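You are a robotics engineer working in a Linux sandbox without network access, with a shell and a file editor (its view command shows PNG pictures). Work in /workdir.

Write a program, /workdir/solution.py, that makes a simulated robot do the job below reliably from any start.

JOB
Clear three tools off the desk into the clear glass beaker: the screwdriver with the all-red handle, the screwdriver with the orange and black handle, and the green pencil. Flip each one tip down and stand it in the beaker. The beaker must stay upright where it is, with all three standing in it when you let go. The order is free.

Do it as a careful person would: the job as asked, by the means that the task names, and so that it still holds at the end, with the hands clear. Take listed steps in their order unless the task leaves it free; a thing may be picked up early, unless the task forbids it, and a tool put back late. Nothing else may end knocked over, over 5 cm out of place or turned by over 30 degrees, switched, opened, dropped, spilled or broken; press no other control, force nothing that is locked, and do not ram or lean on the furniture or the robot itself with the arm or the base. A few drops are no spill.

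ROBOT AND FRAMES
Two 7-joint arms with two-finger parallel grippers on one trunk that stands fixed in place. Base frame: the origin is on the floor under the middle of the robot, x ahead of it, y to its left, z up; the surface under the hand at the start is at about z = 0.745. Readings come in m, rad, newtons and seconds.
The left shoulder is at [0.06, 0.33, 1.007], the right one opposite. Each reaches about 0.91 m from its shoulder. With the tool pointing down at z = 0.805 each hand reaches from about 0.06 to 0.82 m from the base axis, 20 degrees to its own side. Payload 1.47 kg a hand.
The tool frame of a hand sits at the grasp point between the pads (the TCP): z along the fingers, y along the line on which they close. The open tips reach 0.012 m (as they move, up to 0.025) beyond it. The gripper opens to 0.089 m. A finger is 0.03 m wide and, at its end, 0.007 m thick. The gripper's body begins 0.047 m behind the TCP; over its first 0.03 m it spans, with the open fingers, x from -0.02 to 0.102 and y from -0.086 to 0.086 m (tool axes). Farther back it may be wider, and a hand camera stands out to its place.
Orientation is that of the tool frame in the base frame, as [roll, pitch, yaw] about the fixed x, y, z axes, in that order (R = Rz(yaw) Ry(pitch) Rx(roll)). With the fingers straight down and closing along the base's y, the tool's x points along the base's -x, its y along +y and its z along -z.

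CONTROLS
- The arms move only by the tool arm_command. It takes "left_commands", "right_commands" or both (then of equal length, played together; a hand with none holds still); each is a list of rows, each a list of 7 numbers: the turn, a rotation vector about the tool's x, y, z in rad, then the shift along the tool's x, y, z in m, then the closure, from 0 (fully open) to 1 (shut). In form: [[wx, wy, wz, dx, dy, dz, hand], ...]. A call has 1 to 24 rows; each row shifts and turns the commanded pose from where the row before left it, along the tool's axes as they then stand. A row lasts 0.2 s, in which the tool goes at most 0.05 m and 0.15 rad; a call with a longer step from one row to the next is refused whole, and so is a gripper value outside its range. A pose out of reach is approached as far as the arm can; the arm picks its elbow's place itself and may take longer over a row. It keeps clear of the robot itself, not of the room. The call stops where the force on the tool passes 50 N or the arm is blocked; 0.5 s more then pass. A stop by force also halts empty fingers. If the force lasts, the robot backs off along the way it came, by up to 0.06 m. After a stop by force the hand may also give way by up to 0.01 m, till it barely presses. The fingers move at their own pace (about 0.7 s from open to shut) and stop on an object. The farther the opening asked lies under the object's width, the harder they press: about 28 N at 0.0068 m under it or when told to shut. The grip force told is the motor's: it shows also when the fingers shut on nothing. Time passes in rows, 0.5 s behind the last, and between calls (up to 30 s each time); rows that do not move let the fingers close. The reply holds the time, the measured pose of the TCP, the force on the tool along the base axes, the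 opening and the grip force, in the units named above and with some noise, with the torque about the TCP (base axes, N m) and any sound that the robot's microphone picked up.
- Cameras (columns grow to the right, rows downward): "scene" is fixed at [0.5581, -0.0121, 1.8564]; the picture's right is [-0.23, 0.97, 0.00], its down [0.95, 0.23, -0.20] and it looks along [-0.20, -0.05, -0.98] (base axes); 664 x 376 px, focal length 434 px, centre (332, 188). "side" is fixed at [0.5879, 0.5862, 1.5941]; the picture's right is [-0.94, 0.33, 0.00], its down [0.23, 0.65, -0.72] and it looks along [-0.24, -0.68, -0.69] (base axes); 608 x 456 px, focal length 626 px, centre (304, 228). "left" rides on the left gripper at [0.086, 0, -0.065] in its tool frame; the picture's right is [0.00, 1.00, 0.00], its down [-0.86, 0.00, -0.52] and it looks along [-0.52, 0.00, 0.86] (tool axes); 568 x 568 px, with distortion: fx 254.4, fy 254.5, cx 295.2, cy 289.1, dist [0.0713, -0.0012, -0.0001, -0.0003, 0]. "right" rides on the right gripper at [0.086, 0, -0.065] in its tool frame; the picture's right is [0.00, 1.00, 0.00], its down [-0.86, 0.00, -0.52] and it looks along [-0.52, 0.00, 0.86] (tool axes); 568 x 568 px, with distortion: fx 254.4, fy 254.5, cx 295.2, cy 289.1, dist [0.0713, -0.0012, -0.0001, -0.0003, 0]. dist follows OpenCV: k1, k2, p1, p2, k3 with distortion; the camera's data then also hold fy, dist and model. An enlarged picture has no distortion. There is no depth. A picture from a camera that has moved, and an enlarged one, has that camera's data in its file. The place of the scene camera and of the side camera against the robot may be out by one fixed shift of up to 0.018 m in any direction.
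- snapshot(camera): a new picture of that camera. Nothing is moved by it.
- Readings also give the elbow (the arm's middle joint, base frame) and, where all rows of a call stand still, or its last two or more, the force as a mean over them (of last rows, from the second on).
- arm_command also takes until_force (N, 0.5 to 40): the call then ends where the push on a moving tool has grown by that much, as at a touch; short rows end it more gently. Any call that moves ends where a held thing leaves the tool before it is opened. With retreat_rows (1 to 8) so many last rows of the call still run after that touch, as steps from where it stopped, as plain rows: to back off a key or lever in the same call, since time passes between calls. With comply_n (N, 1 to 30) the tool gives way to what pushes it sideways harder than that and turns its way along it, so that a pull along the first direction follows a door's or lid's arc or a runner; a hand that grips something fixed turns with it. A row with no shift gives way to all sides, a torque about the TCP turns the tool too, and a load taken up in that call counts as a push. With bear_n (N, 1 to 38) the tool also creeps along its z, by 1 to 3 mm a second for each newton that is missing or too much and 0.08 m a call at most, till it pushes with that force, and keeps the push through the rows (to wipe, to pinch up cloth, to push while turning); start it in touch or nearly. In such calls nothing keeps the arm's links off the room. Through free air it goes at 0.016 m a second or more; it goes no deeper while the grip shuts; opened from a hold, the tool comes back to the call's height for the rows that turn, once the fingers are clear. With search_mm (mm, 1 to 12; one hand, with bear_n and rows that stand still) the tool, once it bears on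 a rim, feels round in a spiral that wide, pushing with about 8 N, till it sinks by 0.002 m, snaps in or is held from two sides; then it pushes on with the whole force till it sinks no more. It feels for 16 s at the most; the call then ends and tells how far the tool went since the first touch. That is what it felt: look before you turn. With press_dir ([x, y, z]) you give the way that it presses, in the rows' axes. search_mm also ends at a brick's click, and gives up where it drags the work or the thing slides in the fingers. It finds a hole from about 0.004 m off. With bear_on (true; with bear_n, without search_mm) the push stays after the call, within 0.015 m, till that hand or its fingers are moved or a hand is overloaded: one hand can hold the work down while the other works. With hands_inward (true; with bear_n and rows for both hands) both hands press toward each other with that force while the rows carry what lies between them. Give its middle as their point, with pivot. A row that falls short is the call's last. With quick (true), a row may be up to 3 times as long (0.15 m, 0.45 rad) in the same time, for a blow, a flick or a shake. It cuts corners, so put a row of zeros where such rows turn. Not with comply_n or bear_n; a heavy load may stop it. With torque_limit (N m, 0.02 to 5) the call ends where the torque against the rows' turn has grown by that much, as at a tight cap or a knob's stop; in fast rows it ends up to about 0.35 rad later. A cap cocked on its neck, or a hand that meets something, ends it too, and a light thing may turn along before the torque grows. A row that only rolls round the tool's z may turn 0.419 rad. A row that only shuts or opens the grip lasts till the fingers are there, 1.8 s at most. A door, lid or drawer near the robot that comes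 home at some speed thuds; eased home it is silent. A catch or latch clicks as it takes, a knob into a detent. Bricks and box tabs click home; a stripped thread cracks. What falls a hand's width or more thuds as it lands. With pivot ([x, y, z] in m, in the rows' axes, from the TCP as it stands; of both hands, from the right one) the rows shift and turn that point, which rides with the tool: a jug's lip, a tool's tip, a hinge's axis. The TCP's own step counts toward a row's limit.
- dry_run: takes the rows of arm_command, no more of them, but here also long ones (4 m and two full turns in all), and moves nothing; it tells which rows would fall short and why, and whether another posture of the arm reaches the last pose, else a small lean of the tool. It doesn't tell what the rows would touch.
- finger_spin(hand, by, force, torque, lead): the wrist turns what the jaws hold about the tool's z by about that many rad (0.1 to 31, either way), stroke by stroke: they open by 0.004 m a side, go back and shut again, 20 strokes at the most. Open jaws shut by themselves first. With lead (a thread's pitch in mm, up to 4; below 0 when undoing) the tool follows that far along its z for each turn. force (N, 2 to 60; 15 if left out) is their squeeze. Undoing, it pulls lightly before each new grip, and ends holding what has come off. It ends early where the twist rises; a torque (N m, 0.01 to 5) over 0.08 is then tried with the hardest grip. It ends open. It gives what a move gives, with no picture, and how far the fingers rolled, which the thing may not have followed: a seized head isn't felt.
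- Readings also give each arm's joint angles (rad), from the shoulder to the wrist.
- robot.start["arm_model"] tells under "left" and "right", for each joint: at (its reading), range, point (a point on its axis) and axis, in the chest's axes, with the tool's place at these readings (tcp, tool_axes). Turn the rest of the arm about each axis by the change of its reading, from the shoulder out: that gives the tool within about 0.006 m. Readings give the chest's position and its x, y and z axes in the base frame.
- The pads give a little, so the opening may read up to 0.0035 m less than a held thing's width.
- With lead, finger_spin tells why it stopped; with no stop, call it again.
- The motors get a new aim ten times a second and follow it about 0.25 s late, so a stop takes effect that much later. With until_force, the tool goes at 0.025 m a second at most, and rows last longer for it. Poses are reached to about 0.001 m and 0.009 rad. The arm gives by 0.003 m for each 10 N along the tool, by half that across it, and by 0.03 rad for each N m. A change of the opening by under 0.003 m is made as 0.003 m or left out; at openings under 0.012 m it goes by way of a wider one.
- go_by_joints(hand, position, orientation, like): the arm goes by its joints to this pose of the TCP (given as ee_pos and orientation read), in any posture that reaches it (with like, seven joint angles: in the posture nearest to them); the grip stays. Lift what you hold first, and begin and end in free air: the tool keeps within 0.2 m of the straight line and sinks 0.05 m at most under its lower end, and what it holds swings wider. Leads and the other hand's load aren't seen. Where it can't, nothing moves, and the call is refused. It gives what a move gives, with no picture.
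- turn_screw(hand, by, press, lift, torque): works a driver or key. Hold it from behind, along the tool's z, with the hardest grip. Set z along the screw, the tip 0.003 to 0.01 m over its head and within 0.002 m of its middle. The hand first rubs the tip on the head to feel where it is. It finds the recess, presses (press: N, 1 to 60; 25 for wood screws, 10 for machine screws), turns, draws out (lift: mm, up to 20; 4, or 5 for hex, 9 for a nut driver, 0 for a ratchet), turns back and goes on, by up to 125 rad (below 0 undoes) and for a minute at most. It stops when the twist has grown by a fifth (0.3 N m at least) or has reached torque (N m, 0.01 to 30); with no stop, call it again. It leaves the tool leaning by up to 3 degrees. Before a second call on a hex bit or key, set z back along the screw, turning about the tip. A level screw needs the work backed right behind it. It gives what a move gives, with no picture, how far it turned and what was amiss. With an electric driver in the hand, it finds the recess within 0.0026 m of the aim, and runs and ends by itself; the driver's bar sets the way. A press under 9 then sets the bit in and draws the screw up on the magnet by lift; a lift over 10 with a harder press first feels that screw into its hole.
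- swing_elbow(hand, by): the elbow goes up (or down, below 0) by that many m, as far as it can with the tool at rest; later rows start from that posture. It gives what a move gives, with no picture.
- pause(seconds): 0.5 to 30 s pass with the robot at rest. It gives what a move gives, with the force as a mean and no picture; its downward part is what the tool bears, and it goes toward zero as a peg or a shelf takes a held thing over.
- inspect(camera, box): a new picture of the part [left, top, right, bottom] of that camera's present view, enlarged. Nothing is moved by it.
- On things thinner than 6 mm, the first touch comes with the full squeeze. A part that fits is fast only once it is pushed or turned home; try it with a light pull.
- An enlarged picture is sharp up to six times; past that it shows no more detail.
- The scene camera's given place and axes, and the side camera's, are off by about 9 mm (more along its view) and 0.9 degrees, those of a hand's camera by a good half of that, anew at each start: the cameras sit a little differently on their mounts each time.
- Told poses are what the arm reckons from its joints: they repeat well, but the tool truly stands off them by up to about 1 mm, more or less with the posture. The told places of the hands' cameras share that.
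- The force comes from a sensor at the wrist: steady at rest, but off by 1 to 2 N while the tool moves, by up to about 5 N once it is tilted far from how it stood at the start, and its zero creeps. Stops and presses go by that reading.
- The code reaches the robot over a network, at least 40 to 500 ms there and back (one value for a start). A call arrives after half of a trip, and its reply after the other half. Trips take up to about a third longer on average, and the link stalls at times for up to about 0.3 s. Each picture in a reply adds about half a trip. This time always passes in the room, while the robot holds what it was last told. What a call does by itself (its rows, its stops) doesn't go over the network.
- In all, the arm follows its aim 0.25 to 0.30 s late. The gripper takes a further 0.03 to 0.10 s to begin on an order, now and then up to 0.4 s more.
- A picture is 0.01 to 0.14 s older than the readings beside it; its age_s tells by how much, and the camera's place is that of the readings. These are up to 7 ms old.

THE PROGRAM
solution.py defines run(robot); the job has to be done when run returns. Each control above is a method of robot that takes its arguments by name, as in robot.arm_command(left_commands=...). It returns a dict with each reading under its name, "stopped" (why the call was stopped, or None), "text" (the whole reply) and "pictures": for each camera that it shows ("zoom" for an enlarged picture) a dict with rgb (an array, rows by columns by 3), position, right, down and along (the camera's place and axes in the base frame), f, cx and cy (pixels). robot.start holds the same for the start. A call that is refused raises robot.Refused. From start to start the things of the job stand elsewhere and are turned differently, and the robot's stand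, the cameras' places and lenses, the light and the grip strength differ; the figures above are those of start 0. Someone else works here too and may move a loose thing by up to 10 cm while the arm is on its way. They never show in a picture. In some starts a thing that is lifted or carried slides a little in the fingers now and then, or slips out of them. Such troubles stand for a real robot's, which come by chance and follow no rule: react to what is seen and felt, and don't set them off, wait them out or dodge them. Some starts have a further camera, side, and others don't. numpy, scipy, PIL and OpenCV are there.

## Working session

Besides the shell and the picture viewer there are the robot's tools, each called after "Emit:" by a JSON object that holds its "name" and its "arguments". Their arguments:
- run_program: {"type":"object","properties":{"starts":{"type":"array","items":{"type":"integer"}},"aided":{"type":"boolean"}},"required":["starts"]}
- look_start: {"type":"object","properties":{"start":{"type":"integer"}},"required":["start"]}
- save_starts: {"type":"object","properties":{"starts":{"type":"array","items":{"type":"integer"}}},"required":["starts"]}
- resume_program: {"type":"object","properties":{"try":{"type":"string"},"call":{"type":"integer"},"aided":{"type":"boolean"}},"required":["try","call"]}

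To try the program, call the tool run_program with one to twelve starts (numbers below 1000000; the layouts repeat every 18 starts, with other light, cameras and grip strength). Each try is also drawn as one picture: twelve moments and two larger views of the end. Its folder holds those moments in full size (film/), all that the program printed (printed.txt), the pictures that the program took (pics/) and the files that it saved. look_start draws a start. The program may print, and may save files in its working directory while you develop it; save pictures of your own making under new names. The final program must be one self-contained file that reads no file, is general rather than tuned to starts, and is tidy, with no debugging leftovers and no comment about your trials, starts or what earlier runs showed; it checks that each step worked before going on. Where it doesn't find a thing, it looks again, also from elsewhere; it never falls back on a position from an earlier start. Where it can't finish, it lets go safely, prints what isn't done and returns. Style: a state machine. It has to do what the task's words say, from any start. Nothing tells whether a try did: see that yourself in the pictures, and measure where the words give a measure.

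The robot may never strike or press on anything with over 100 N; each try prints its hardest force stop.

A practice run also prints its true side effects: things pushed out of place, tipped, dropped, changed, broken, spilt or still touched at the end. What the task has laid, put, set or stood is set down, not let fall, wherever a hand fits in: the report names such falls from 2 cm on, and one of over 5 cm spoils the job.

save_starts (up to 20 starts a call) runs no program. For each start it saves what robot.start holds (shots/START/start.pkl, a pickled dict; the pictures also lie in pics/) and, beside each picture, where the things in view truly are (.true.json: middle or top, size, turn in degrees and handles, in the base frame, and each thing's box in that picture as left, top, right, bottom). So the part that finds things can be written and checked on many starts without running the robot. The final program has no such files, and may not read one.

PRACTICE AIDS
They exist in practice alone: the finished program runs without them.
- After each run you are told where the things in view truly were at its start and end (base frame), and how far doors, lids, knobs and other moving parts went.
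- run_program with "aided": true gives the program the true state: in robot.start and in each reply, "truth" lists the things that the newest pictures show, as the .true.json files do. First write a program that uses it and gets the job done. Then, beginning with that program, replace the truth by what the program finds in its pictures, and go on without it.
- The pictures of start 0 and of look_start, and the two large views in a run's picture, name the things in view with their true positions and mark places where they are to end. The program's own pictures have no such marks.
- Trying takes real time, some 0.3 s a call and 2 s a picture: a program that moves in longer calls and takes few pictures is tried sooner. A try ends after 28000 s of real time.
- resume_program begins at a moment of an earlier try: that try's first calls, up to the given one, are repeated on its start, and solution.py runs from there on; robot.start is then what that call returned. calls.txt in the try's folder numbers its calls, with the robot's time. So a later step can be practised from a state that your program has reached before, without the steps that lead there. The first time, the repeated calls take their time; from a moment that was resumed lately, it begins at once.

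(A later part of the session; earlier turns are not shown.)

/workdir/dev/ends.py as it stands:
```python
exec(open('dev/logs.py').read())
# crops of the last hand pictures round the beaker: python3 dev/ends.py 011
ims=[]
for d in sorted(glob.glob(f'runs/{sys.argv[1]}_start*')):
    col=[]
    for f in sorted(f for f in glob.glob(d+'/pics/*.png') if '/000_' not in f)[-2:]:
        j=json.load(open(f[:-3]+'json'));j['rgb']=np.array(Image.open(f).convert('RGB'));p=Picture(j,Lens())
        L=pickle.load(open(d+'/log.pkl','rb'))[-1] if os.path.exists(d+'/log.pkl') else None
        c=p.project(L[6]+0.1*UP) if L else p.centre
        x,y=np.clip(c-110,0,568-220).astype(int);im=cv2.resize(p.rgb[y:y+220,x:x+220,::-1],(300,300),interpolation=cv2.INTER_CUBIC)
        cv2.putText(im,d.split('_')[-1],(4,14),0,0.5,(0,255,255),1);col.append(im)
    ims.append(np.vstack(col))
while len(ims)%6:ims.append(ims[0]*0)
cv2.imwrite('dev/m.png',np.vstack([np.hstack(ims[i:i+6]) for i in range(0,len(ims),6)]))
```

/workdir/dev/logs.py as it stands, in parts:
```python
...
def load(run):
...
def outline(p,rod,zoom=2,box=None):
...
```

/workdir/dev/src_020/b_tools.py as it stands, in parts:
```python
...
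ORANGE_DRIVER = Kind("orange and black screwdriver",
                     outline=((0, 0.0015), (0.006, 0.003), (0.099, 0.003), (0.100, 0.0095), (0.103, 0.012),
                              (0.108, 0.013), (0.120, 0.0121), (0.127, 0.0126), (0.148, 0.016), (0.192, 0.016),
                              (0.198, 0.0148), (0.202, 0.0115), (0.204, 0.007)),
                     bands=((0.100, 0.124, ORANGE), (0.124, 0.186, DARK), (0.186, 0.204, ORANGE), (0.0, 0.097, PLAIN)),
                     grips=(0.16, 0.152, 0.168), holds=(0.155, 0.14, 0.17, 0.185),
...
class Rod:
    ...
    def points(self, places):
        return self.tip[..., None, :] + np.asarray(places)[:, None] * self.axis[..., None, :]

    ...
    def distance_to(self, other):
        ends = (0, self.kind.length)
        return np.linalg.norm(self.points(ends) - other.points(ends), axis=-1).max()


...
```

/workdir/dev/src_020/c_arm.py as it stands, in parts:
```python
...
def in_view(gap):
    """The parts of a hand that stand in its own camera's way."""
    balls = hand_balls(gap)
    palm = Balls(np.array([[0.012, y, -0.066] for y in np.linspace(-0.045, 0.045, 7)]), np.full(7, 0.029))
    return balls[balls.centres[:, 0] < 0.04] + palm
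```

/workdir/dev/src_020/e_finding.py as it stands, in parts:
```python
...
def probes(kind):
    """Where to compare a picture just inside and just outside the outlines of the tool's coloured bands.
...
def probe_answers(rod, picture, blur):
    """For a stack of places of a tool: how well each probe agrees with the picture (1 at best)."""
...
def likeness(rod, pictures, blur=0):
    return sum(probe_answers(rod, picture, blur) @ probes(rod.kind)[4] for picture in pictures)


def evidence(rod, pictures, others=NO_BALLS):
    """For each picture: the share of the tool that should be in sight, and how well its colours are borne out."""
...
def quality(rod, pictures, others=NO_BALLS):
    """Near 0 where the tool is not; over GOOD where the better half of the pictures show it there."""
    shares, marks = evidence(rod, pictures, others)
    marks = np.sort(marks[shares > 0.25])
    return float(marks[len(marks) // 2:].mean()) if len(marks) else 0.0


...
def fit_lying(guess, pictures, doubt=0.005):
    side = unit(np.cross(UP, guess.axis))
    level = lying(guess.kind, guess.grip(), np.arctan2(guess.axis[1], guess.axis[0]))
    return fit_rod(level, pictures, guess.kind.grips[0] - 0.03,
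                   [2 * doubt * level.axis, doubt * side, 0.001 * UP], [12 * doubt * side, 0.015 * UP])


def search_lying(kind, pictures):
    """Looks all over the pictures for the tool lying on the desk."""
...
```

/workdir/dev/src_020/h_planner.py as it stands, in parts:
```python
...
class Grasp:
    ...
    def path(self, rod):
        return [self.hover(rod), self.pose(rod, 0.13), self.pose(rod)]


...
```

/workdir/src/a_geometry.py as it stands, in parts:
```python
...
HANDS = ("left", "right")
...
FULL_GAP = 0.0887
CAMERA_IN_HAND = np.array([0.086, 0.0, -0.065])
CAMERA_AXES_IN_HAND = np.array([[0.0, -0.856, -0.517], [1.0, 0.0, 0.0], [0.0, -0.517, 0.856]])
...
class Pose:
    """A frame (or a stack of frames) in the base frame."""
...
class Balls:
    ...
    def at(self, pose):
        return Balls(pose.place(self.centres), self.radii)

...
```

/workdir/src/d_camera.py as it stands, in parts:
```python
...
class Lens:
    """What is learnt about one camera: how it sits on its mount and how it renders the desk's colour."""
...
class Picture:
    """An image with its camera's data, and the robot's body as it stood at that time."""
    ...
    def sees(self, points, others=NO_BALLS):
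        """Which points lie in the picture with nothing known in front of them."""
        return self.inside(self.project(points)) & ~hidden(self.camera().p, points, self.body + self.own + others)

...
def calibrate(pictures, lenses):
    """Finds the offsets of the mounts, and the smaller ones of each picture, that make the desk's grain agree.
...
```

View /workdir/dev/m.png

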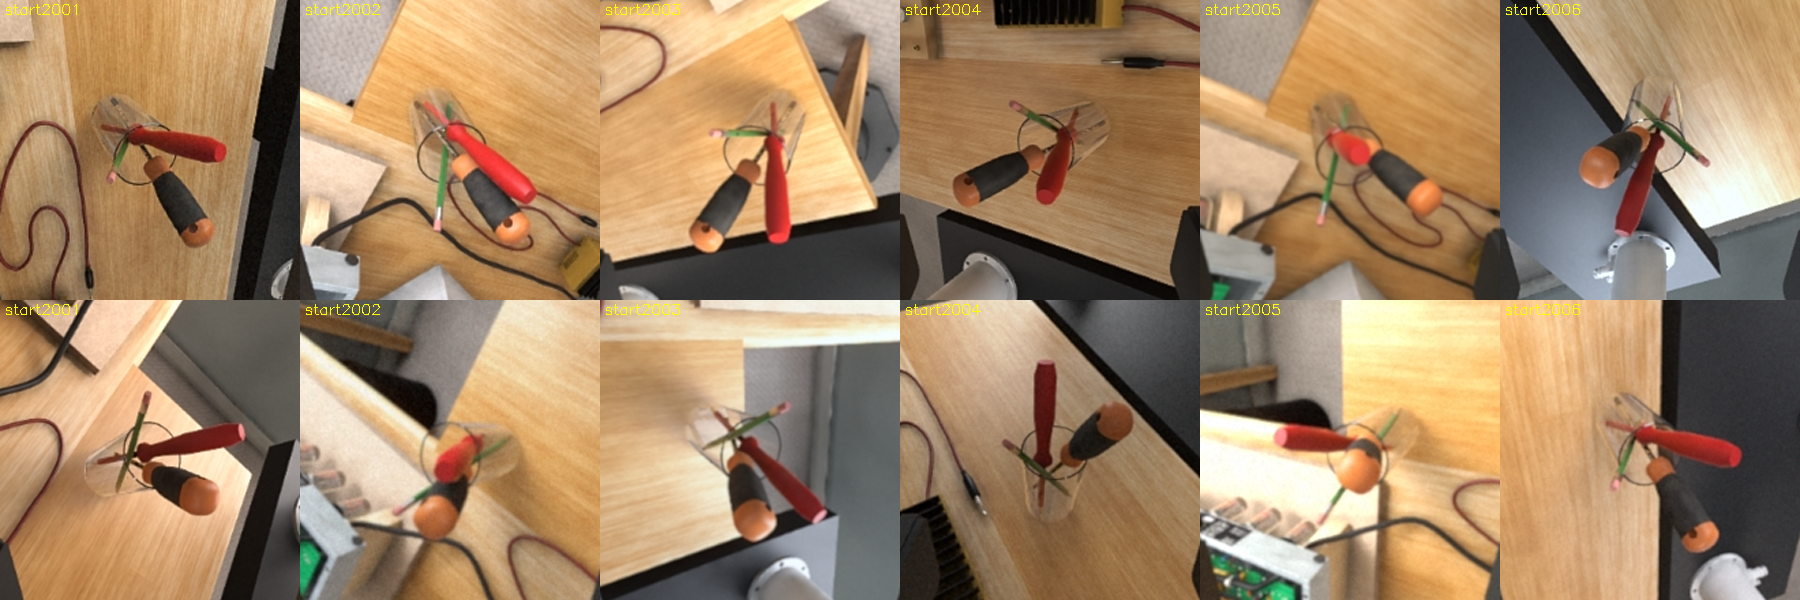

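Emit:
{"name": "run_program", "arguments": {"starts": [2007,2008,2009,2010,2011,2012]}}

```text
start 2007: the program ran to its end; ended at 512 s after 285 calls; force stops 0; side effects: none; picture: runs/025_start2007/film.png
truly, at the start (base frame, m): insulated screwdriver middle [0.678, -0.135, 0.755], turned 103.0 degrees; glass beaker middle [0.401, 0.097, 0.8], turned -46.0 degrees; cross screwdriver middle [0.263, 0.178, 0.76], turned 94.0 degrees; pencil middle [0.293, -0.164, 0.749], turned 6.0 degrees; fuse cap middle [0.544, -0.4, 0.896], turned -91.0 degrees; rectifier valve middle [0.587, -0.297, 0.833], turned -91.0 degrees; amplifier power switch middle [0.539, -0.457, 0.886], turned to -18.0 degrees (shut -18.0, open 18.0); power valve middle [0.586, -0.363, 0.831], turned -91.0 degrees; amplifier standby switch middle [0.538, -0.484, 0.892], turned to 18.0 degrees (shut -18.0, open 18.0); pine block middle [0.651, -0.265, 0.815], turned -94.0 degrees; power valve middle [0.584, -0.433, 0.831], turned -91.0 degrees; reverb knob middle [0.734, -0.364, 0.89], turned to -50.0 degrees (shut -140.0, open 140.0); speaker lead middle [0.524, 0.035, 0.748]; amplifier chassis middle [0.636, -0.531, 0.858], turned -91.0 degrees; speaker plug middle [0.478, 0.18, 0.752], turned -177.0 degrees; valve shield middle [0.582, -0.517, 0.836], turned -91.0 degrees
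truly, at the end (base frame, m): insulated screwdriver middle [0.396, 0.082, 0.843], turned -52.0 degrees; glass beaker middle [0.401, 0.097, 0.8], turned -46.0 degrees; cross screwdriver middle [0.391, 0.105, 0.849], turned -60.0 degrees; pencil middle [0.416, 0.1, 0.83], turned 172.0 degrees; amplifier standby switch middle [0.538, -0.484, 0.892], turned to 18.0 degrees (shut -18.0, open 18.0); amplifier power switch middle [0.539, -0.457, 0.886], turned to -18.0 degrees (shut -18.0, open 18.0); fuse cap middle [0.544, -0.4, 0.896], turned -91.0 degrees; spare preamp valve middle [0.535, 0.595, 0.798], turned -90.0 degrees; valve shield middle [0.582, -0.517, 0.836], turned -91.0 degrees; valve shield middle [0.581, -0.563, 0.836], turned -91.0 degrees; valve shield middle [0.58, -0.608, 0.836], turned -91.0 degrees; power valve middle [0.584, -0.433, 0.831], turned -91.0 degrees; spare rectifier valve middle [0.53, 0.71, 0.815], turned -90.0 degrees; amplifier chassis middle [0.636, -0.531, 0.858], turned -91.0 degrees; valve rack middle [0.515, 0.65, 0.756], turned -90.0 degrees; valve shield middle [0.578, -0.694, 0.836], turned -91.0 degrees
truly, parts that move: amplifier power switch turns from -18 (shut) to 18 (open) degrees: -18 at the start, -18 to -18 on the way, -18 at the end; amplifier standby switch turns from -18 (shut) to 18 (open) degrees: 18 at the start, 18 to 18 on the way, 18 at the end; reverb knob turns from -140 (shut) to 140 (open) degrees: -50 at the start, -50 to -50 on the way, -50 at the end; bench outlet switch turns from -12 (shut) to 12 (open) degrees: -12 at the start, -12 to -12 on the way, -12 at the end; rectifier retainer turns from 0 (shut) to 14 (open) degrees: -0 at the start, -0 to -0 on the way, -0 at the end; left power valve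 retainer turns from 0 (shut) to 14 (open) degrees: -0 at the start, -0 to -0 on the way, -0 at the end; right power valve retainer turns from 0 (shut) to 14 (open) degrees: -0 at the start, -0 to -0 on the way, -0 at the end; test button slides from 0 (shut) to 2 (open) mm: -0 at the start, -0 to -0 on the way, -0 at the end
lift: the left hand did not get through (stopped in row 1 (left hand): the held thing left the tool; the commanded pose is now the measured one)
The green pencil has slipped out of the fingers.
All three tools stand tip down in the beaker.

start 2008: the program ran to its end; ended at 587 s after 279 calls; force stops 0; side effects: none; picture: runs/025_start2008/film.png
truly, at the start (base frame, m): insulated screwdriver middle [0.678, -0.185, 0.755], turned 103.0 degrees; glass beaker middle [0.313, -0.215, 0.8], turned 85.0 degrees; cross screwdriver middle [0.348, 0.275, 0.76], turned -178.0 degrees; pencil middle [0.258, -0.043, 0.749], turned -13.0 degrees; fuse cap middle [0.544, -0.45, 0.896], turned -91.0 degrees; speaker plug middle [0.478, 0.13, 0.752], turned -177.0 degrees; rectifier valve middle [0.587, -0.347, 0.833], turned -91.0 degrees; dummy load middle [0.558, 0.21, 0.781], turned -90.0 degrees; speaker lead middle [0.524, -0.015, 0.748]
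truly, at the end (base frame, m): insulated screwdriver middle [0.302, -0.227, 0.842], turned 8.0 degrees; glass beaker middle [0.313, -0.215, 0.8], turned 85.0 degrees; cross screwdriver middle [0.305, -0.197, 0.846], turned -80.0 degrees; pencil middle [0.328, -0.219, 0.83], turned 152.0 degrees; amplifier standby switch middle [0.538, -0.534, 0.892], turned to 18.0 degrees (shut -18.0, open 18.0); amplifier power switch middle [0.539, -0.507, 0.886], turned to -18.0 degrees (shut -18.0, open 18.0); fuse cap middle [0.544, -0.45, 0.896], turned -91.0 degrees; right power valve retainer middle [0.57, -0.474, 0.857], turned to -0.0 degrees (shut 0.0, open 14.0); valve shield middle [0.582, -0.567, 0.836], turned -91.0 degrees; power valve middle [0.584, -0.483, 0.831], turned -91.0 degrees; valve shield middle [0.581, -0.613, 0.836], turned -91.0 degrees; valve rack middle [0.515, 0.6, 0.756], turned -90.0 degrees; power valve middle [0.586, -0.413, 0.831], turned -91.0 degrees; valve shield middle [0.58, -0.658, 0.836], turned -91.0 degrees; amplifier chassis middle [0.636, -0.581, 0.858], turned -91.0 degrees
truly, parts that move: amplifier standby switch turns from -18 (shut) to 18 (open) degrees: 18 at the start, 18 to 18 on the way, 18 at the end; amplifier power switch turns from -18 (shut) to 18 (open) degrees: -18 at the start, -18 to -18 on the way, -18 at the end; bench outlet switch turns from -12 (shut) to 12 (open) degrees: -12 at the start, -12 to -12 on the way, -12 at the end; test button slides from 0 (shut) to 2 (open) mm: -0 at the start, -0 to -0 on the way, -0 at the end; reverb knob turns from -140 (shut) to 140 (open) degrees: -50 at the start, -50 to -50 on the way, -50 at the end; rectifier retainer turns from 0 (shut) to 14 (open) degrees: -0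 at the start, -0 to -0 on the way, -0 at the end; left power valve retainer turns from 0 (shut) to 14 (open) degrees: -0 at the start, -0 to -0 on the way, -0 at the end; bass knob turns from -140 (shut) to 140 (open) degrees: -50 at the start, -50 to -50 on the way, -50 at the end
lift: the right hand did not get through (stopped in row 15 (right hand): the held thing left the tool; the commanded pose is now the measured one)
The green pencil has slipped out of the fingers.
All three tools stand tip down in the beaker.

start 2009: the program ran to its end; ended at 572 s after 330 calls; force stops 0; side effects: none; picture: runs/025_start2009/film.png
truly, at the start (base frame, m): insulated screwdriver middle [0.678, -0.185, 0.755], turned 103.0 degrees; glass beaker middle [0.415, -0.004, 0.8], turned -76.0 degrees; cross screwdriver middle [0.374, 0.324, 0.76], turned 73.0 degrees; pencil middle [0.301, 0.033, 0.749], turned -58.0 degrees; amplifier standby switch middle [0.538, -0.534, 0.892], turned to 18.0 degrees (shut -18.0, open 18.0); amplifier power switch middle [0.539, -0.507, 0.886], turned to -18.0 degrees (shut -18.0, open 18.0); fuse cap middle [0.544, -0.45, 0.896], turned -91.0 degrees; valve shield middle [0.582, -0.567, 0.836], turned -91.0 degrees; valve shield middle [0.581, -0.613, 0.836], turned -91.0 degrees; valve shield middle [0.58, -0.658, 0.836], turned -91.0 degrees; amplifier chassis middle [0.636, -0.581, 0.858], turned -91.0 degrees; power valve middle [0.584, -0.483, 0.831], turned -91.0 degrees; valve shield middle [0.578, -0.744, 0.836], turned -91.0 degrees; power valve middle [0.586, -0.413, 0.831], turned -91.0 degrees; valve shield middle [0.577, -0.79, 0.836], turned -91.0 degrees; speaker plug middle [0.478, 0.13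, 0.752], turned -177.0 degrees
truly, at the end (base frame, m): insulated screwdriver middle [0.432, 0.0, 0.844], turned 51.0 degrees; glass beaker middle [0.415, -0.004, 0.8], turned -76.0 degrees; cross screwdriver middle [0.396, 0.003, 0.846], turned -41.0 degrees; pencil middle [0.427, -0.013, 0.83], turned 141.0 degrees; amplifier standby switch middle [0.538, -0.534, 0.892], turned to 18.0 degrees (shut -18.0, open 18.0); amplifier power switch middle [0.539, -0.507, 0.886], turned to -18.0 degrees (shut -18.0, open 18.0); fuse cap middle [0.544, -0.45, 0.896], turned -91.0 degrees; right power valve retainer middle [0.57, -0.474, 0.857], turned to -0.0 degrees (shut 0.0, open 14.0); spare preamp valve middle [0.535, 0.545, 0.798], turned -90.0 degrees; spare rectifier valve middle [0.53, 0.66, 0.815], turned -90.0 degrees; valve shield middle [0.582, -0.567, 0.836], turned -91.0 degrees; power valve middle [0.584, -0.483, 0.831], turned -91.0 degrees; valve shield middle [0.581, -0.613, 0.836], turned -91.0 degrees; power valve middle [0.586, -0.413, 0.831], turned -91.0 degrees; valve rack middle [0.515, 0.6, 0.756], turned -90.0 degrees; valve shield middle [0.58, -0.658, 0.836], turned -91.0 degrees
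truly, parts that move: amplifier standby switch turns from -18 (shut) to 18 (open) degrees: 18 at the start, 18 to 18 on the way, 18 at the end; amplifier power switch turns from -18 (shut) to 18 (open) degrees: -18 at the start, -18 to -18 on the way, -18 at the end; bench outlet switch turns from -12 (shut) to 12 (open) degrees: -12 at the start, -12 to -12 on the way, -12 at the end; reverb knob turns from -140 (shut) to 140 (open) degrees: -50 at the start, -50 to -50 on the way, -50 at the end; rectifier retainer turns from 0 (shut) to 14 (open) degrees: -0 at the start, -0 to -0 on the way, -0 at the end; left power valve retainer turns from 0 (shut) to 14 (open) degrees: -0 at the start, -0 to -0 on the way, -0 at the end; test button slides from 0 (shut) to 2 (open) mm: -0 at the start, -0 to -0 on the way, -0 at the end; valve type knob turns from -50 (shut) to 100 (open) degrees: -0 at the start, -0 to -0 on the way, -0 at the end
lift: the right hand did not get through (stopped in row 5 (right hand): the held thing left the tool; the commanded pose is now the measured one)
The green pencil has slipped out of the fingers.
take: the orange and black screwdriver has been moved
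All three tools stand tip down in the beaker.

start 2010: the program ran to its end; ended at 394 s after 235 calls; force stops 0; side effects: none; picture: runs/025_start2010/film.png
truly, at the start (base frame, m): insulated screwdriver middle [0.678, -0.185, 0.755], turned 103.0 degrees; glass beaker middle [0.27, -0.04, 0.8], turned -73.0 degrees; cross screwdriver middle [0.276, 0.11, 0.76], turned 141.0 degrees; pencil middle [0.31, -0.234, 0.749], turned -16.0 degrees; fuse cap middle [0.544, -0.45, 0.896], turned -91.0 degrees; rectifier valve middle [0.587, -0.347, 0.833], turned -91.0 degrees; amplifier power switch middle [0.539, -0.507, 0.886], turned to -18.0 degrees (shut -18.0, open 18.0); amplifier standby switch middle [0.538, -0.534, 0.892], turned to 18.0 degrees (shut -18.0, open 18.0); power valve middle [0.586, -0.413, 0.831], turned -91.0 degrees; pine block middle [0.651, -0.315, 0.815], turned -94.0 degrees; power valve middle [0.584, -0.483, 0.831], turned -91.0 degrees; speaker plug middle [0.478, 0.13, 0.752], turned -177.0 degrees; dummy load middle [0.558, 0.21, 0.781], turned -90.0 degrees; amplifier chassis middle [0.636, -0.581, 0.858], turned -91.0 degrees; valve shield middle [0.582, -0.567, 0.836], turned -91.0 degrees; speaker lead middle [0.524, -0.015, 0.748]
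truly, at the end (base frame, m): insulated screwdriver middle [0.269, -0.057, 0.843], turned 43.0 degrees; glass beaker middle [0.27, -0.04, 0.8], turned -73.0 degrees; cross screwdriver middle [0.258, -0.037, 0.849], turned -30.0 degrees; pencil middle [0.284, -0.032, 0.831], turned 178.0 degrees; amplifier standby switch middle [0.538, -0.534, 0.892], turned to 18.0 degrees (shut -18.0, open 18.0); amplifier power switch middle [0.539, -0.507, 0.886], turned to -18.0 degrees (shut -18.0, open 18.0); fuse cap middle [0.544, -0.45, 0.896], turned -91.0 degrees; right power valve retainer middle [0.57, -0.474, 0.857], turned to -0.0 degrees (shut 0.0, open 14.0); spare preamp valve middle [0.535, 0.545, 0.798], turned -90.0 degrees; spare rectifier valve middle [0.53, 0.66, 0.815], turned -90.0 degrees; valve shield middle [0.582, -0.567, 0.836], turned -91.0 degrees; power valve middle [0.584, -0.483, 0.831], turned -91.0 degrees; valve shield middle [0.581, -0.613, 0.836], turned -91.0 degrees; valve rack middle [0.515, 0.6, 0.756], turned -90.0 degrees; power valve middle [0.586, -0.413, 0.831], turned -91.0 degrees; spare power valve middle [0.53, 0.72, 0.817], turned -90.0 degrees
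truly, parts that move: amplifier power switch turns from -18 (shut) to 18 (open) degrees: -18 at the start, -18 to -18 on the way, -18 at the end; amplifier standby switch turns from -18 (shut) to 18 (open) degrees: 18 at the start, 18 to 18 on the way, 18 at the end; bench outlet switch turns from -12 (shut) to 12 (open) degrees: -12 at the start, -12 to -12 on the way, -12 at the end; rectifier retainer turns from 0 (shut) to 14 (open) degrees: -0 at the start, -0 to -0 on the way, -0 at the end; left power valve retainer turns from 0 (shut) to 14 (open) degrees: -0 at the start, -0 to -0 on the way, -0 at the end; right power valve retainer turns from 0 (shut) to 14 (open) degrees: -0 at the start, -0 to -0 on the way, -0 at the end; reverb knob turns from -140 (shut) to 140 (open) degrees: -50 at the start, -50 to -50 on the way, -50 at the end; bass knob turns from -140 (shut) to 140 (open) degrees: -50 at the start, -50 to -50 on the way, -50 at the end
All three tools stand tip down in the beaker.

start 2011: the program ran to its end; ended at 514 s after 301 calls; force stops 0; side effects: none; picture: runs/025_start2011/film.png
truly, at the start (base frame, m): insulated screwdriver middle [0.678, -0.185, 0.755], turned 103.0 degrees; glass beaker middle [0.327, 0.029, 0.8], turned -15.0 degrees; cross screwdriver middle [0.301, 0.21, 0.76], turned -56.0 degrees; pencil middle [0.314, -0.161, 0.749], turned 89.0 degrees; fuse cap middle [0.544, -0.45, 0.896], turned -91.0 degrees; rectifier valve middle [0.587, -0.347, 0.833], turned -91.0 degrees; power valve middle [0.586, -0.413, 0.831], turned -91.0 degrees; amplifier power switch middle [0.539, -0.507, 0.886], turned to -18.0 degrees (shut -18.0, open 18.0); pine block middle [0.651, -0.315, 0.815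], turned -94.0 degrees; amplifier standby switch middle [0.538, -0.534, 0.892], turned to 18.0 degrees (shut -18.0, open 18.0); power valve middle [0.584, -0.483, 0.831], turned -91.0 degrees; speaker lead middle [0.524, -0.015, 0.748]; speaker plug middle [0.478, 0.13, 0.752], turned -177.0 degrees; reverb knob middle [0.734, -0.414, 0.89], turned to -50.0 degrees (shut -140.0, open 140.0); amplifier cord middle [0.611, -0.028, 0.768]; dummy load middle [0.558, 0.21, 0.781], turned -90.0 degrees
truly, at the end (base frame, m): insulated screwdriver middle [0.32, 0.015, 0.843], turned 102.0 degrees; glass beaker middle [0.327, 0.029, 0.8], turned -15.0 degrees; cross screwdriver middle [0.331, 0.048, 0.846], turned -96.0 degrees; pencil middle [0.342, 0.034, 0.83], turned 176.0 degrees; amplifier standby switch middle [0.538, -0.534, 0.892], turned to 18.0 degrees (shut -18.0, open 18.0); amplifier power switch middle [0.539, -0.507, 0.886], turned to -18.0 degrees (shut -18.0, open 18.0); fuse cap middle [0.544, -0.45, 0.896], turned -91.0 degrees; right power valve retainer middle [0.57, -0.474, 0.857], turned to -0.0 degrees (shut 0.0, open 14.0); spare preamp valve middle [0.535, 0.545, 0.798], turned -90.0 degrees; spare rectifier valve middle [0.53, 0.66, 0.815], turned -90.0 degrees; valve shield middle [0.582, -0.567, 0.836], turned -91.0 degrees; power valve middle [0.584, -0.483, 0.831], turned -91.0 degrees; valve shield middle [0.581, -0.613, 0.836], turned -91.0 degrees; power valve middle [0.586, -0.413, 0.831], turned -91.0 degrees; valve rack middle [0.515, 0.6, 0.756], turned -90.0 degrees; spare power valve middle [0.53, 0.72, 0.817], turned -90.0 degrees
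truly, parts that move: amplifier power switch turns from -18 (shut) to 18 (open) degrees: -18 at the start, -18 to -18 on the way, -18 at the end; amplifier standby switch turns from -18 (shut) to 18 (open) degrees: 18 at the start, 18 to 18 on the way, 18 at the end; reverb knob turns from -140 (shut) to 140 (open) degrees: -50 at the start, -50 to -50 on the way, -50 at the end; bench outlet switch turns from -12 (shut) to 12 (open) degrees: -12 at the start, -12 to -12 on the way, -12 at the end; bass knob turns from -140 (shut) to 140 (open) degrees: -50 at the start, -50 to -50 on the way, -50 at the end; rectifier retainer turns from 0 (shut) to 14 (open) degrees: -0 at the start, -0 to -0 on the way, -0 at the end; left power valve retainer turns from 0 (shut) to 14 (open) degrees: -0 at the start, -0 to -0 on the way, -0 at the end; right power valve retainer turns from 0 (shut) to 14 (open) degrees: -0 at the start, -0 to -0 on the way, -0 at the end
lift: the left hand did not get through (stopped in row 4 (left hand): the held thing left the tool; the commanded pose is now the measured one)
The orange and black screwdriver has slipped out of the fingers.
All three tools stand tip down in the beaker.

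start 2012: the program ran to its end; ended at 691 s after 373 calls; force stops 0; side effects: none; picture: runs/025_start2012/film.png
truly, at the start (base frame, m): insulated screwdriver middle [0.678, -0.185, 0.755], turned 103.0 degrees; glass beaker middle [0.341, -0.009, 0.8], turned 85.0 degrees; cross screwdriver middle [0.245, 0.26, 0.76], turned -61.0 degrees; pencil middle [0.229, -0.234, 0.749], turned -81.0 degrees; speaker plug middle [0.478, 0.13, 0.752], turned -177.0 degrees; dummy load middle [0.558, 0.21, 0.781], turned -90.0 degrees; speaker lead middle [0.524, -0.015, 0.748]; fuse cap middle [0.544, -0.45, 0.896], turned -91.0 degrees; amplifier cord middle [0.611, -0.028, 0.768]; amplifier plug middle [0.655, 0.322, 0.793], turned -90.0 degrees; rectifier valve middle [0.587, -0.347, 0.833], turned -91.0 degrees
truly, at the end (base frame, m): insulated screwdriver middle [0.35, 0.005, 0.843], turned 77.0 degrees; glass beaker middle [0.341, -0.009, 0.8], turned 85.0 degrees; cross screwdriver middle [0.328, -0.007, 0.85], turned -38.0 degrees; pencil middle [0.356, -0.009, 0.83], turned -169.0 degrees; amplifier standby switch middle [0.538, -0.534, 0.892], turned to 18.0 degrees (shut -18.0, open 18.0); amplifier power switch middle [0.539, -0.507, 0.886], turned to -18.0 degrees (shut -18.0, open 18.0); fuse cap middle [0.544, -0.45, 0.896], turned -91.0 degrees; right power valve retainer middle [0.57, -0.474, 0.857], turned to -0.0 degrees (shut 0.0, open 14.0); spare preamp valve middle [0.535, 0.545, 0.798], turned -90.0 degrees; spare rectifier valve middle [0.53, 0.66, 0.815], turned -90.0 degrees; valve shield middle [0.582, -0.567, 0.836], turned -91.0 degrees; power valve middle [0.584, -0.483, 0.831], turned -91.0 degrees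; valve shield middle [0.581, -0.613, 0.836], turned -91.0 degrees; power valve middle [0.586, -0.413, 0.831], turned -91.0 degrees; valve rack middle [0.515, 0.6, 0.756], turned -90.0 degrees; spare power valve middle [0.53, 0.72, 0.817], turned -90.0 degrees
truly, parts that move: amplifier standby switch turns from -18 (shut) to 18 (open) degrees: 18 at the start, 18 to 18 on the way, 18 at the end; amplifier power switch turns from -18 (shut) to 18 (open) degrees: -18 at the start, -18 to -18 on the way, -18 at the end; bench outlet switch turns from -12 (shut) to 12 (open) degrees: -12 at the start, -12 to -12 on the way, -12 at the end; reverb knob turns from -140 (shut) to 140 (open) degrees: -50 at the start, -50 to -50 on the way, -50 at the end; bass knob turns from -140 (shut) to 140 (open) degrees: -50 at the start, -50 to -50 on the way, -50 at the end; rectifier retainer turns from 0 (shut) to 14 (open) degrees: -0 at the start, -0 to -0 on the way, -0 at the end; test button slides from 0 (shut) to 2 (open) mm: -0 at the start, -0 to -0 on the way, -0 at the end; left power valve retainer turns from 0 (shut) to 14 (open) degrees: -0 at the start, -0 to -0 on the way, -0 at the end
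take: the orange and black screwdriver has been moved
take: the orange and black screwdriver has been moved
take: the orange and black screwdriver has been moved
All three tools stand tip down in the beaker.
```

```bash
cd /workdir; python3 dev/ends.py 025; cp dev/m.png dev/m025.png; ls runs/025_start2012/pics | grep -v json | tr '\n' ' '; sed -n 75,200p runs/025_start2012/calls.txt | awk '{printf "%s:%s:%s ", $1,$2,substr($4,1,4)}'
```

```text
000_left.png 000_right.png 000_scene.png 000_side.png 008_left.png 012_left.png 017_left.png 024_right.png 029_right.png 033_right.png 039_right.png 044_right.png 046_right.png 053_right.png 061_left.png 062_right.png 066_left.png 067_right.png 069_left.png 070_right.png 073_left.png 074_right.png 083_left.png 087_right.png 091_left.png 102_left.png 106_left.png 109_left.png 117_left.png 121_left.png 125_left.png 131_right.png 136_right.png 139_right.png 147_left.png 152_left.png 154_left.png 162_left.png 165_left.png 168_left.png 175_right.png 179_right.png 183_right.png 191_left.png 195_left.png 198_left.png 205_left.png 208_left.png 212_left.png 217_right.png 222_right.png 225_right.png 232_left.png 236_left.png 239_left.png 244_left.png 256_left.png 262_left.png 267_left.png 269_left.png 274_left.png 281_right.png 282_left.png 285_right.png 286_left.png 288_right.png 289_left.png 291_right.png 292_left.png 300_right.png 304_left.png 308_right.png 314_right.png 317_right.png 320_right.png 324_right.png 331_right.png 335_right.png 337_right.png 342_right.png 356_right.png 366_left.png 370_left.png 372_left.png 377_left.png 386_right.png 387_left.png 390_right.png 391_left.png 393_right.png 394_left.png 396_right.png 397_left.png 404_right.png 408_left.png 413_right.png 75:145.6:paus 76:146.7:paus 77:148.1:arm_ 78:149.9:go_b 79:151.2:go_b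 80:152.4:paus 81:153.7:paus 82:153.8:snap 83:154.3:dry_ 84:156.2:arm_ 85:160.0:arm_ 86:160.2:snap 87:163.2:arm_ 88:163.3:snap 89:163.9:dry_ 90:168.6:arm_ 91:169.9:arm_ 92:172.3:go_b 93:173.5:paus 94:174.7:paus 95:174.9:snap 96:178.6:go_b 97:179.8:paus 98:180.9:paus 99:181.2:snap 100:185.1:go_b 101:186.3:paus 102:186.5:snap 103:189.0:go_b 104:190.3:paus 105:191.9:go_b 106:193.1:paus 107:194.3:paus 108:194.6:snap 109:198.2:go_b 110:199.4:paus 111:200.6:paus 112:200.8:snap 113:204.6:go_b 114:205.8:paus 115:206.0:snap 116:223.1:go_b 117:224.3:paus 118:225.5:paus 119:227.7:arm_ 120:230.3:go_b 121:231.5:paus 122:231.7:snap 123:232.1:dry_ 124:234.1:arm_ 125:237.7:arm_ 126:237.8:snap 127:240.8:arm_ 128:241.0:snap 129:241.5:dry_ 130:246.2:arm_ 131:247.6:arm_ 132:249.9:go_b 133:251.1:paus 134:252.3:paus 135:252.5:snap 136:256.2:go_b 137:257.4:paus 138:257.5:snap 139:261.4:go_b 140:262.6:paus 141:262.8:snap 142:265.6:go_b 143:266.8:paus 144:269.3:go_b 145:270.6:paus 146:271.8:paus 147:271.9:snap 148:275.6:go_b 149:276.8:paus 150:278.0:paus 151:278.2:snap 152:282.0:go_b 153:283.2:paus 154:283.4:snap 155:301.4:go_b 156:302.6:paus 157:304.6:arm_ 158:307.1:go_b 159:308.3:paus 160:309.5:paus 161:309.7:snap 162:310.2:dry_ 163:312.1:arm_ 164:315.9:arm_ 165:316.2:snap 166:319.1:arm_ 167:319.3:snap 168:319.9:dry_ 169:324.6:arm_ 170:326.0:arm_ 171:328.4:go_b 172:329.6:paus 173:330.8:paus 174:331.0:snap 175:334.7:go_b 176:335.9:paus 177:336.1:snap 178:340.0:go_b 179:341.2:paus 180:341.4:snap 181:344.0:go_b 182:345.2:paus 183:347.7:go_b 184:348.8:paus 185:349.0:snap 186:352.7:go_b 187:353.9:paus 188:355.1:paus 189:355.3:snap 190:359.2:go_b 191:360.4:paus 192:360.6:snap 193:378.9:go_b 194:380.0:paus 195:382.2:arm_ 196:388.3:go_b 197:389.5:paus 198:389.7:snap 199:390.3:dry_ 200:392.2:arm_ 
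```

View /workdir/dev/m025.png

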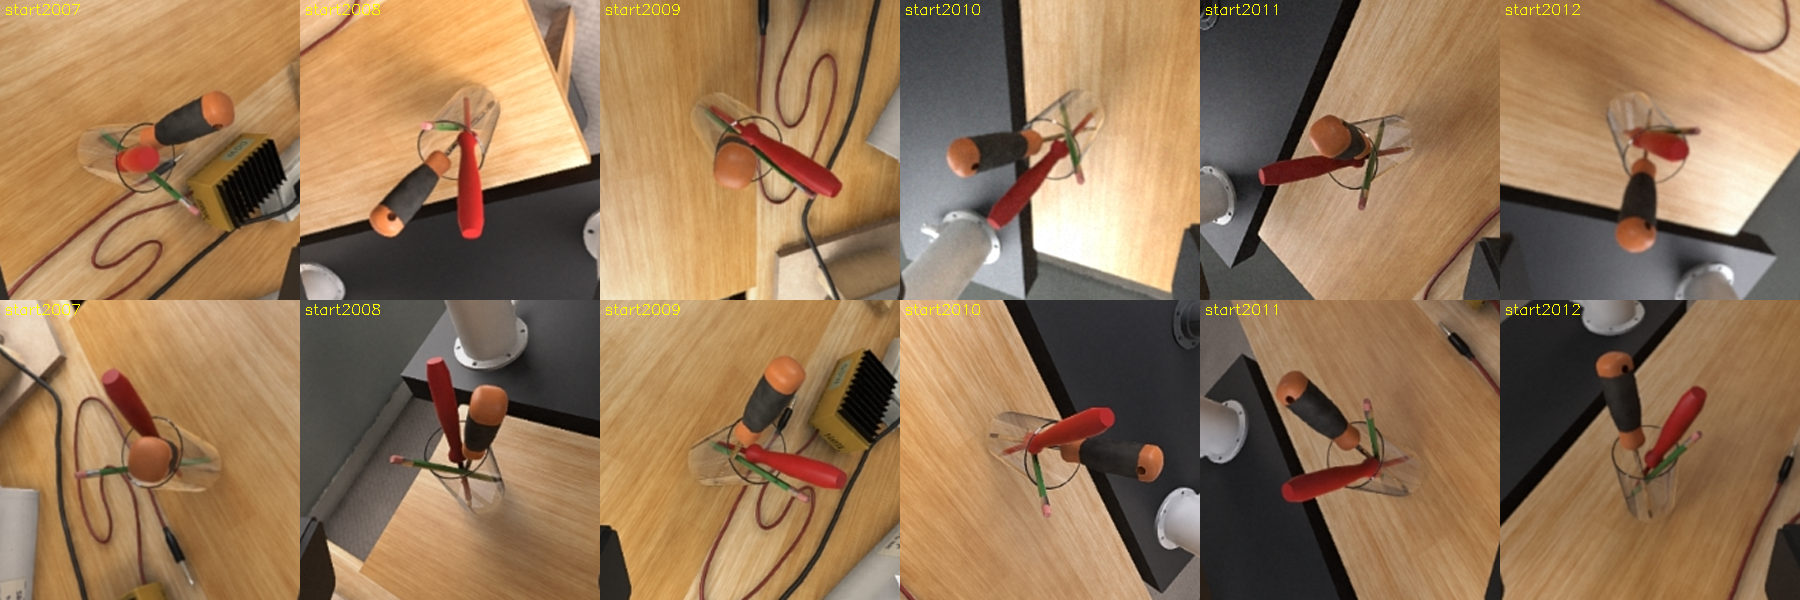

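```bash
cd /workdir && python3 - <<'EOF'
import cv2,numpy as np
d='runs/025_start2012/pics/'
rows=[['102','106','109'],['147','152','154'],['191','195','198'],['232','236','239']]
im=np.hstack([np.vstack([cv2.resize(cv2.imread(d+n+'_left.png'),(400,400),interpolation=cv2.INTER_AREA) for n in r]) for r in rows])
cv2.imwrite('dev/m.png',im)
EOF
```

```text
(no output)
```

View /workdir/dev/m.png

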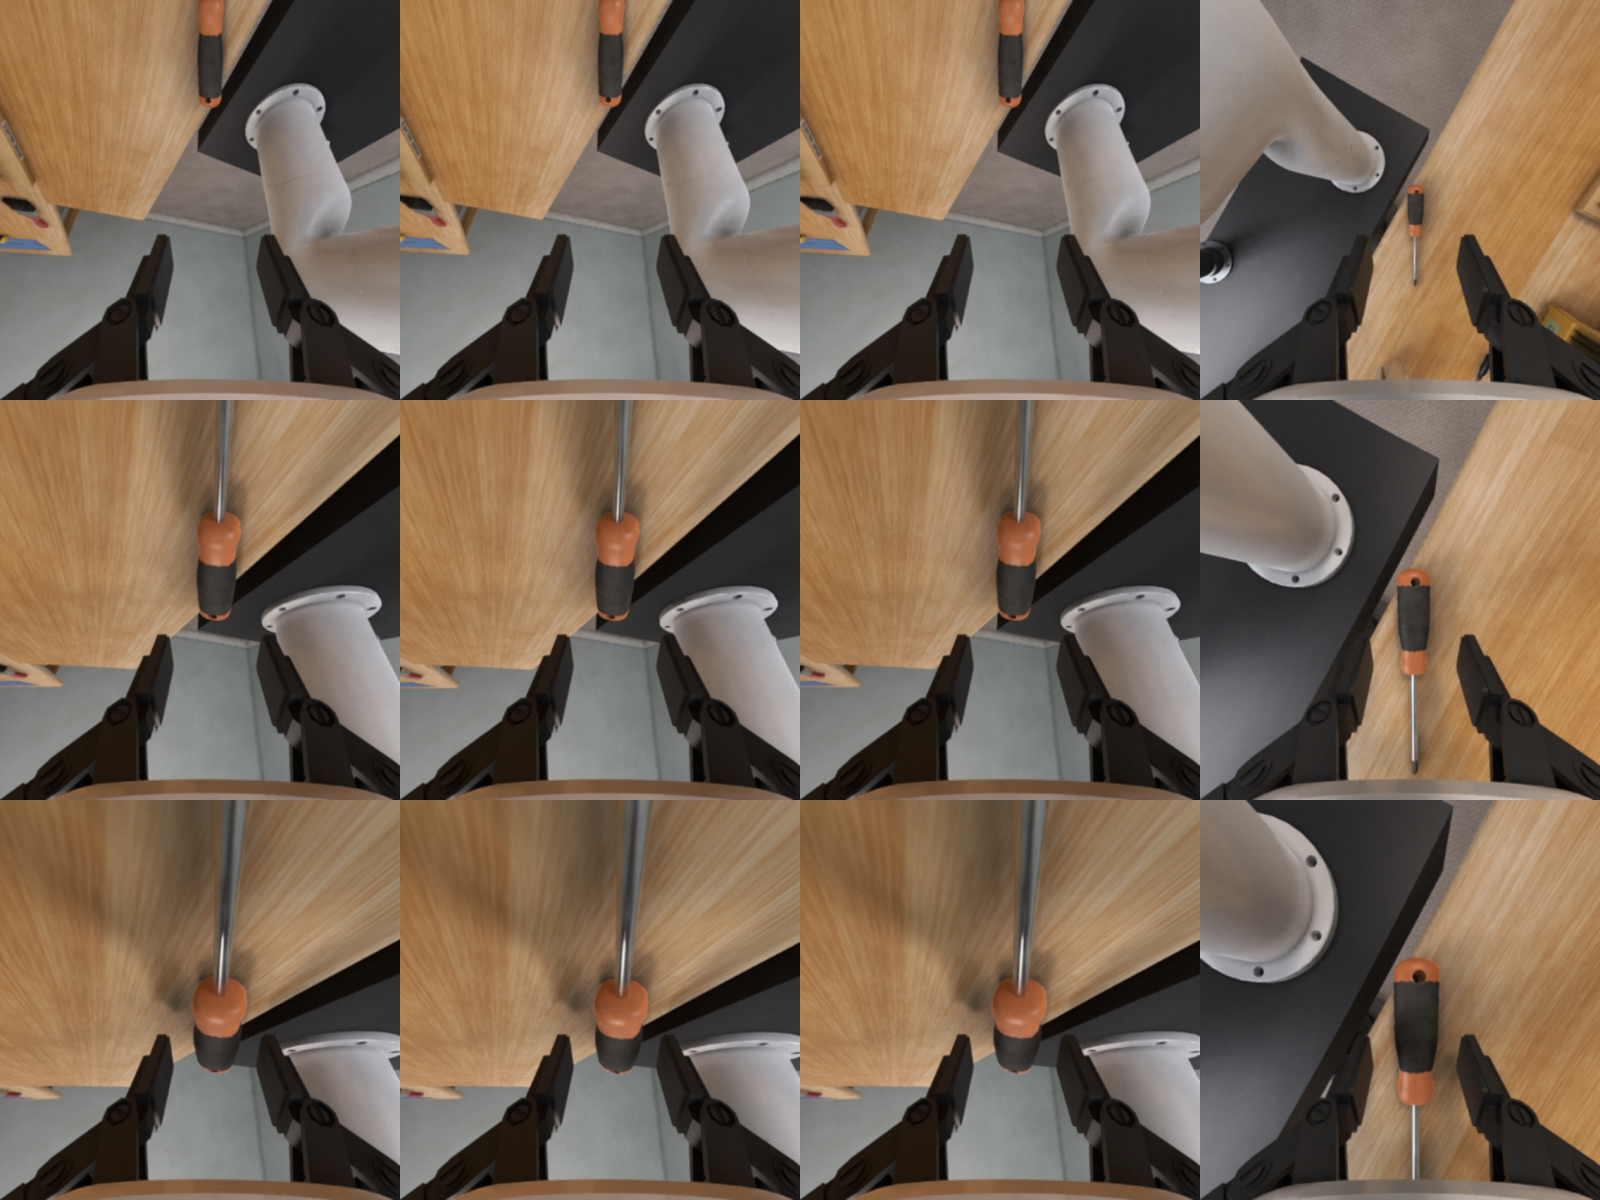

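```bash
cd /workdir && cat > dev/raw.py <<'EOF'
exec(open('dev/logs.py').read())
def raw(run,gap=FULL_GAP):
    lens={h:Lens() for h in HANDS};out={}
    for f in sorted(f for f in glob.glob(f'runs/{run}/pics/*.png') if '/000_' not in f):
        d=json.load(open(f[:-3]+'json'));d['rgb']=np.array(Image.open(f).convert('RGB'));h=f.split('_')[-1][:-4]
        p=Picture(d,lens[h]);R=p.told.R@CAMERA_AXES_IN_HAND.T;p.pose=Pose(p.told.p-R@CAMERA_IN_HAND,R)
        p.own=in_view(gap).at(p.pose);p.hand=h;out[int(os.path.basename(f)[:3])]=p
    S=list(out.values())[:6];print('inliers',calibrate(S,list(lens.values())))
    return out,S
EOF
cat > dev/t52.py <<'EOF'
exec(open('dev/raw.py').read())
P,S=raw('025_start2012');rod0=search_lying(ORANGE_DRIVER,S);print(rod0.tip,rod0.axis,rod0.points([0.102]))
for trip in ((102,106,109),(147,152,154),(191,195,198),(232,236,239)):
    rod=rod0
    for n in trip:
        p=P[n];p.own=in_view(0.057).at(p.pose);r=fit_lying(rod,[p],0.003);print(n,'q %.2f like %.2f d %.4f'%(quality(r,[p]),likeness(r[None],[p])[0],r.distance_to(rod)),evidence(r,[p]));rod=r
        if n==109:
            print(np.c_[np.array(probes(r.kind)).T,probe_answers(r[None],p,0)[0],p.sees(r.points(probes(r.kind)[0]))].round(3));cv2.imwrite('dev/m.png',outline(p,r,3,(0.13,700,700)))
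EOF
python3 dev/t52.py
```

```text
inliers 1447
[0.2917 0.1725 0.7479] [-0.4846  0.8709  0.0815] [[0.2422 0.2614 0.7563]]
102 q 0.76 like 0.56 d 0.0068 (array([0.8864]), array([0.756]))
106 q 0.62 like 0.50 d 0.0065 (array([1.]), array([0.6162]))
109 q 0.35 like 0.35 d 0.0058 (array([1.]), array([0.3468]))
[[ 0.104 -1.     0.     2.     0.03   1.     1.   ]
 [ 0.104  1.     0.     2.     0.03   0.973  1.   ]
 [ 0.112 -1.     0.     2.     0.03   0.996  1.   ]
 [ 0.112  1.     0.     2.     0.03   1.     1.   ]
 [ 0.12  -1.     0.     2.     0.03   0.835  1.   ]
 [ 0.12   1.     0.     2.     0.03   0.855  1.   ]
 [ 0.1    0.    -1.     2.     0.076  0.     1.   ]
 [ 0.124  0.     1.     2.     0.076  0.655  1.   ]
 [ 0.128 -1.     0.     4.     0.008 -0.663  1.   ]
 [ 0.128  1.     0.     4.     0.008 -0.251  1.   ]
 [ 0.137 -1.     0.     4.     0.008 -0.169  1.   ]
 [ 0.137  1.     0.     4.     0.008  0.545  1.   ]
 [ 0.146 -1.     0.     4.     0.008  0.043  1.   ]
 [ 0.146  1.     0.     4.     0.008  0.851  1.   ]
 [ 0.155 -1.     0.     4.     0.008  0.     1.   ]
 [ 0.155  1.     0.     4.     0.008  1.     1.   ]
 [ 0.164 -1.     0.     4.     0.008  0.     1.   ]
 [ 0.164  1.     0.     4.     0.008  0.992  1.   ]
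 [ 0.173 -1.     0.     4.     0.008  0.     1.   ]
 [ 0.173  1.     0.     4.     0.008  1.     1.   ]
 [ 0.182 -1.     0.     4.     0.008  0.     1.   ]
 [ 0.182  1.     0.     4.     0.008  1.     1.   ]
 [ 0.124  0.    -1.     4.     0.019  0.788  1.   ]
 [ 0.186  0.     1.     4.     0.019  0.682  1.   ]
 [ 0.189 -1.     0.     2.     0.03   0.     1.   ]
 [ 0.189  1.     0.     2.     0.03   0.     1.   ]
 [ 0.195 -1.     0.     2.     0.03   0.     1.   ]
 [ 0.195  1.     0.     2.     0.03   0.     1.   ]
 [ 0.201 -1.     0.     2.     0.03   0.     1.   ]
 [ 0.201  1.     0.     2.     0.03   0.     1.   ]
 [ 0.186  0.    -1.     2.     0.076  0.133  1.   ]
 [ 0.204  0.     1.     2.     0.076  0.     1.   ]
 [ 0.004 -1.     0.     5.     0.008  0.     0.   ]
 [ 0.004  1.     0.     5.     0.008  0.     0.   ]
 [ 0.013 -1.     0.     5.     0.008  0.     0.   ]
 [ 0.013  1.     0.     5.     0.008  0.     0.   ]
 [ 0.022 -1.     0.     5.     0.008  0.     0.   ]
 [ 0.022  1.     0.     5.     0.008  0.     0.   ]
 [ 0.031 -1.     0.     5.     0.008  0.     0.   ]
 [ 0.031  1.     0.     5.     0.008  0.     0.   ]
 [ 0.04  -1.     0.     5.     0.008  0.     0.   ]
 [ 0.04   1.     0.     5.     0.008  0.     0.   ]
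 [ 0.048 -1.     0.     5.     0.008  0.547  1.   ]
 [ 0.048  1.     0.     5.     0.008  0.616  1.   ]
 [ 0.057 -1.     0.     5.     0.008  0.653  1.   ]
 [ 0.057  1.     0.     5.     0.008  0.622  1.   ]
 [ 0.066 -1.     0.     5.     0.008  0.604  1.   ]
 [ 0.066  1.     0.     5.     0.008  0.65   1.   ]
 [ 0.075 -1.     0.     5.     0.008  0.636  1.   ]
 [ 0.075  1.     0.     5.     0.008  0.635  1.   ]
 [ 0.084 -1.     0.     5.     0.008  0.756  1.   ]
 [ 0.084  1.     0.     5.     0.008  0.255  1.   ]
 [ 0.093 -1.     0.     5.     0.008  0.912  1.   ]
 [ 0.093  1.     0.     5.     0.008  0.947  1.   ]
 [ 0.     0.    -1.     5.     0.019  0.     0.   ]]
147 q 0.75 like 0.56 d 0.0080 (array([0.8864]), array([0.7541]))
152 q 0.58 like 0.47 d 0.0075 (array([1.]), array([0.5817]))
154 q 0.36 like 0.36 d 0.0059 (array([1.]), array([0.3603]))
191 q 0.74 like 0.55 d 0.0062 (array([0.8864]), array([0.7398]))
195 q 0.60 like 0.49 d 0.0060 (array([1.]), array([0.6049]))
198 q 0.33 like 0.33 d 0.0058 (array([1.]), array([0.3341]))
232 q 0.72 like 0.70 d 0.0054 (array([1.]), array([0.7204]))
236 q 0.66 like 0.68 d 0.0022 (array([1.]), array([0.6605]))
239 q 0.82 like 0.71 d 0.0024 (array([1.]), array([0.8247]))
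```

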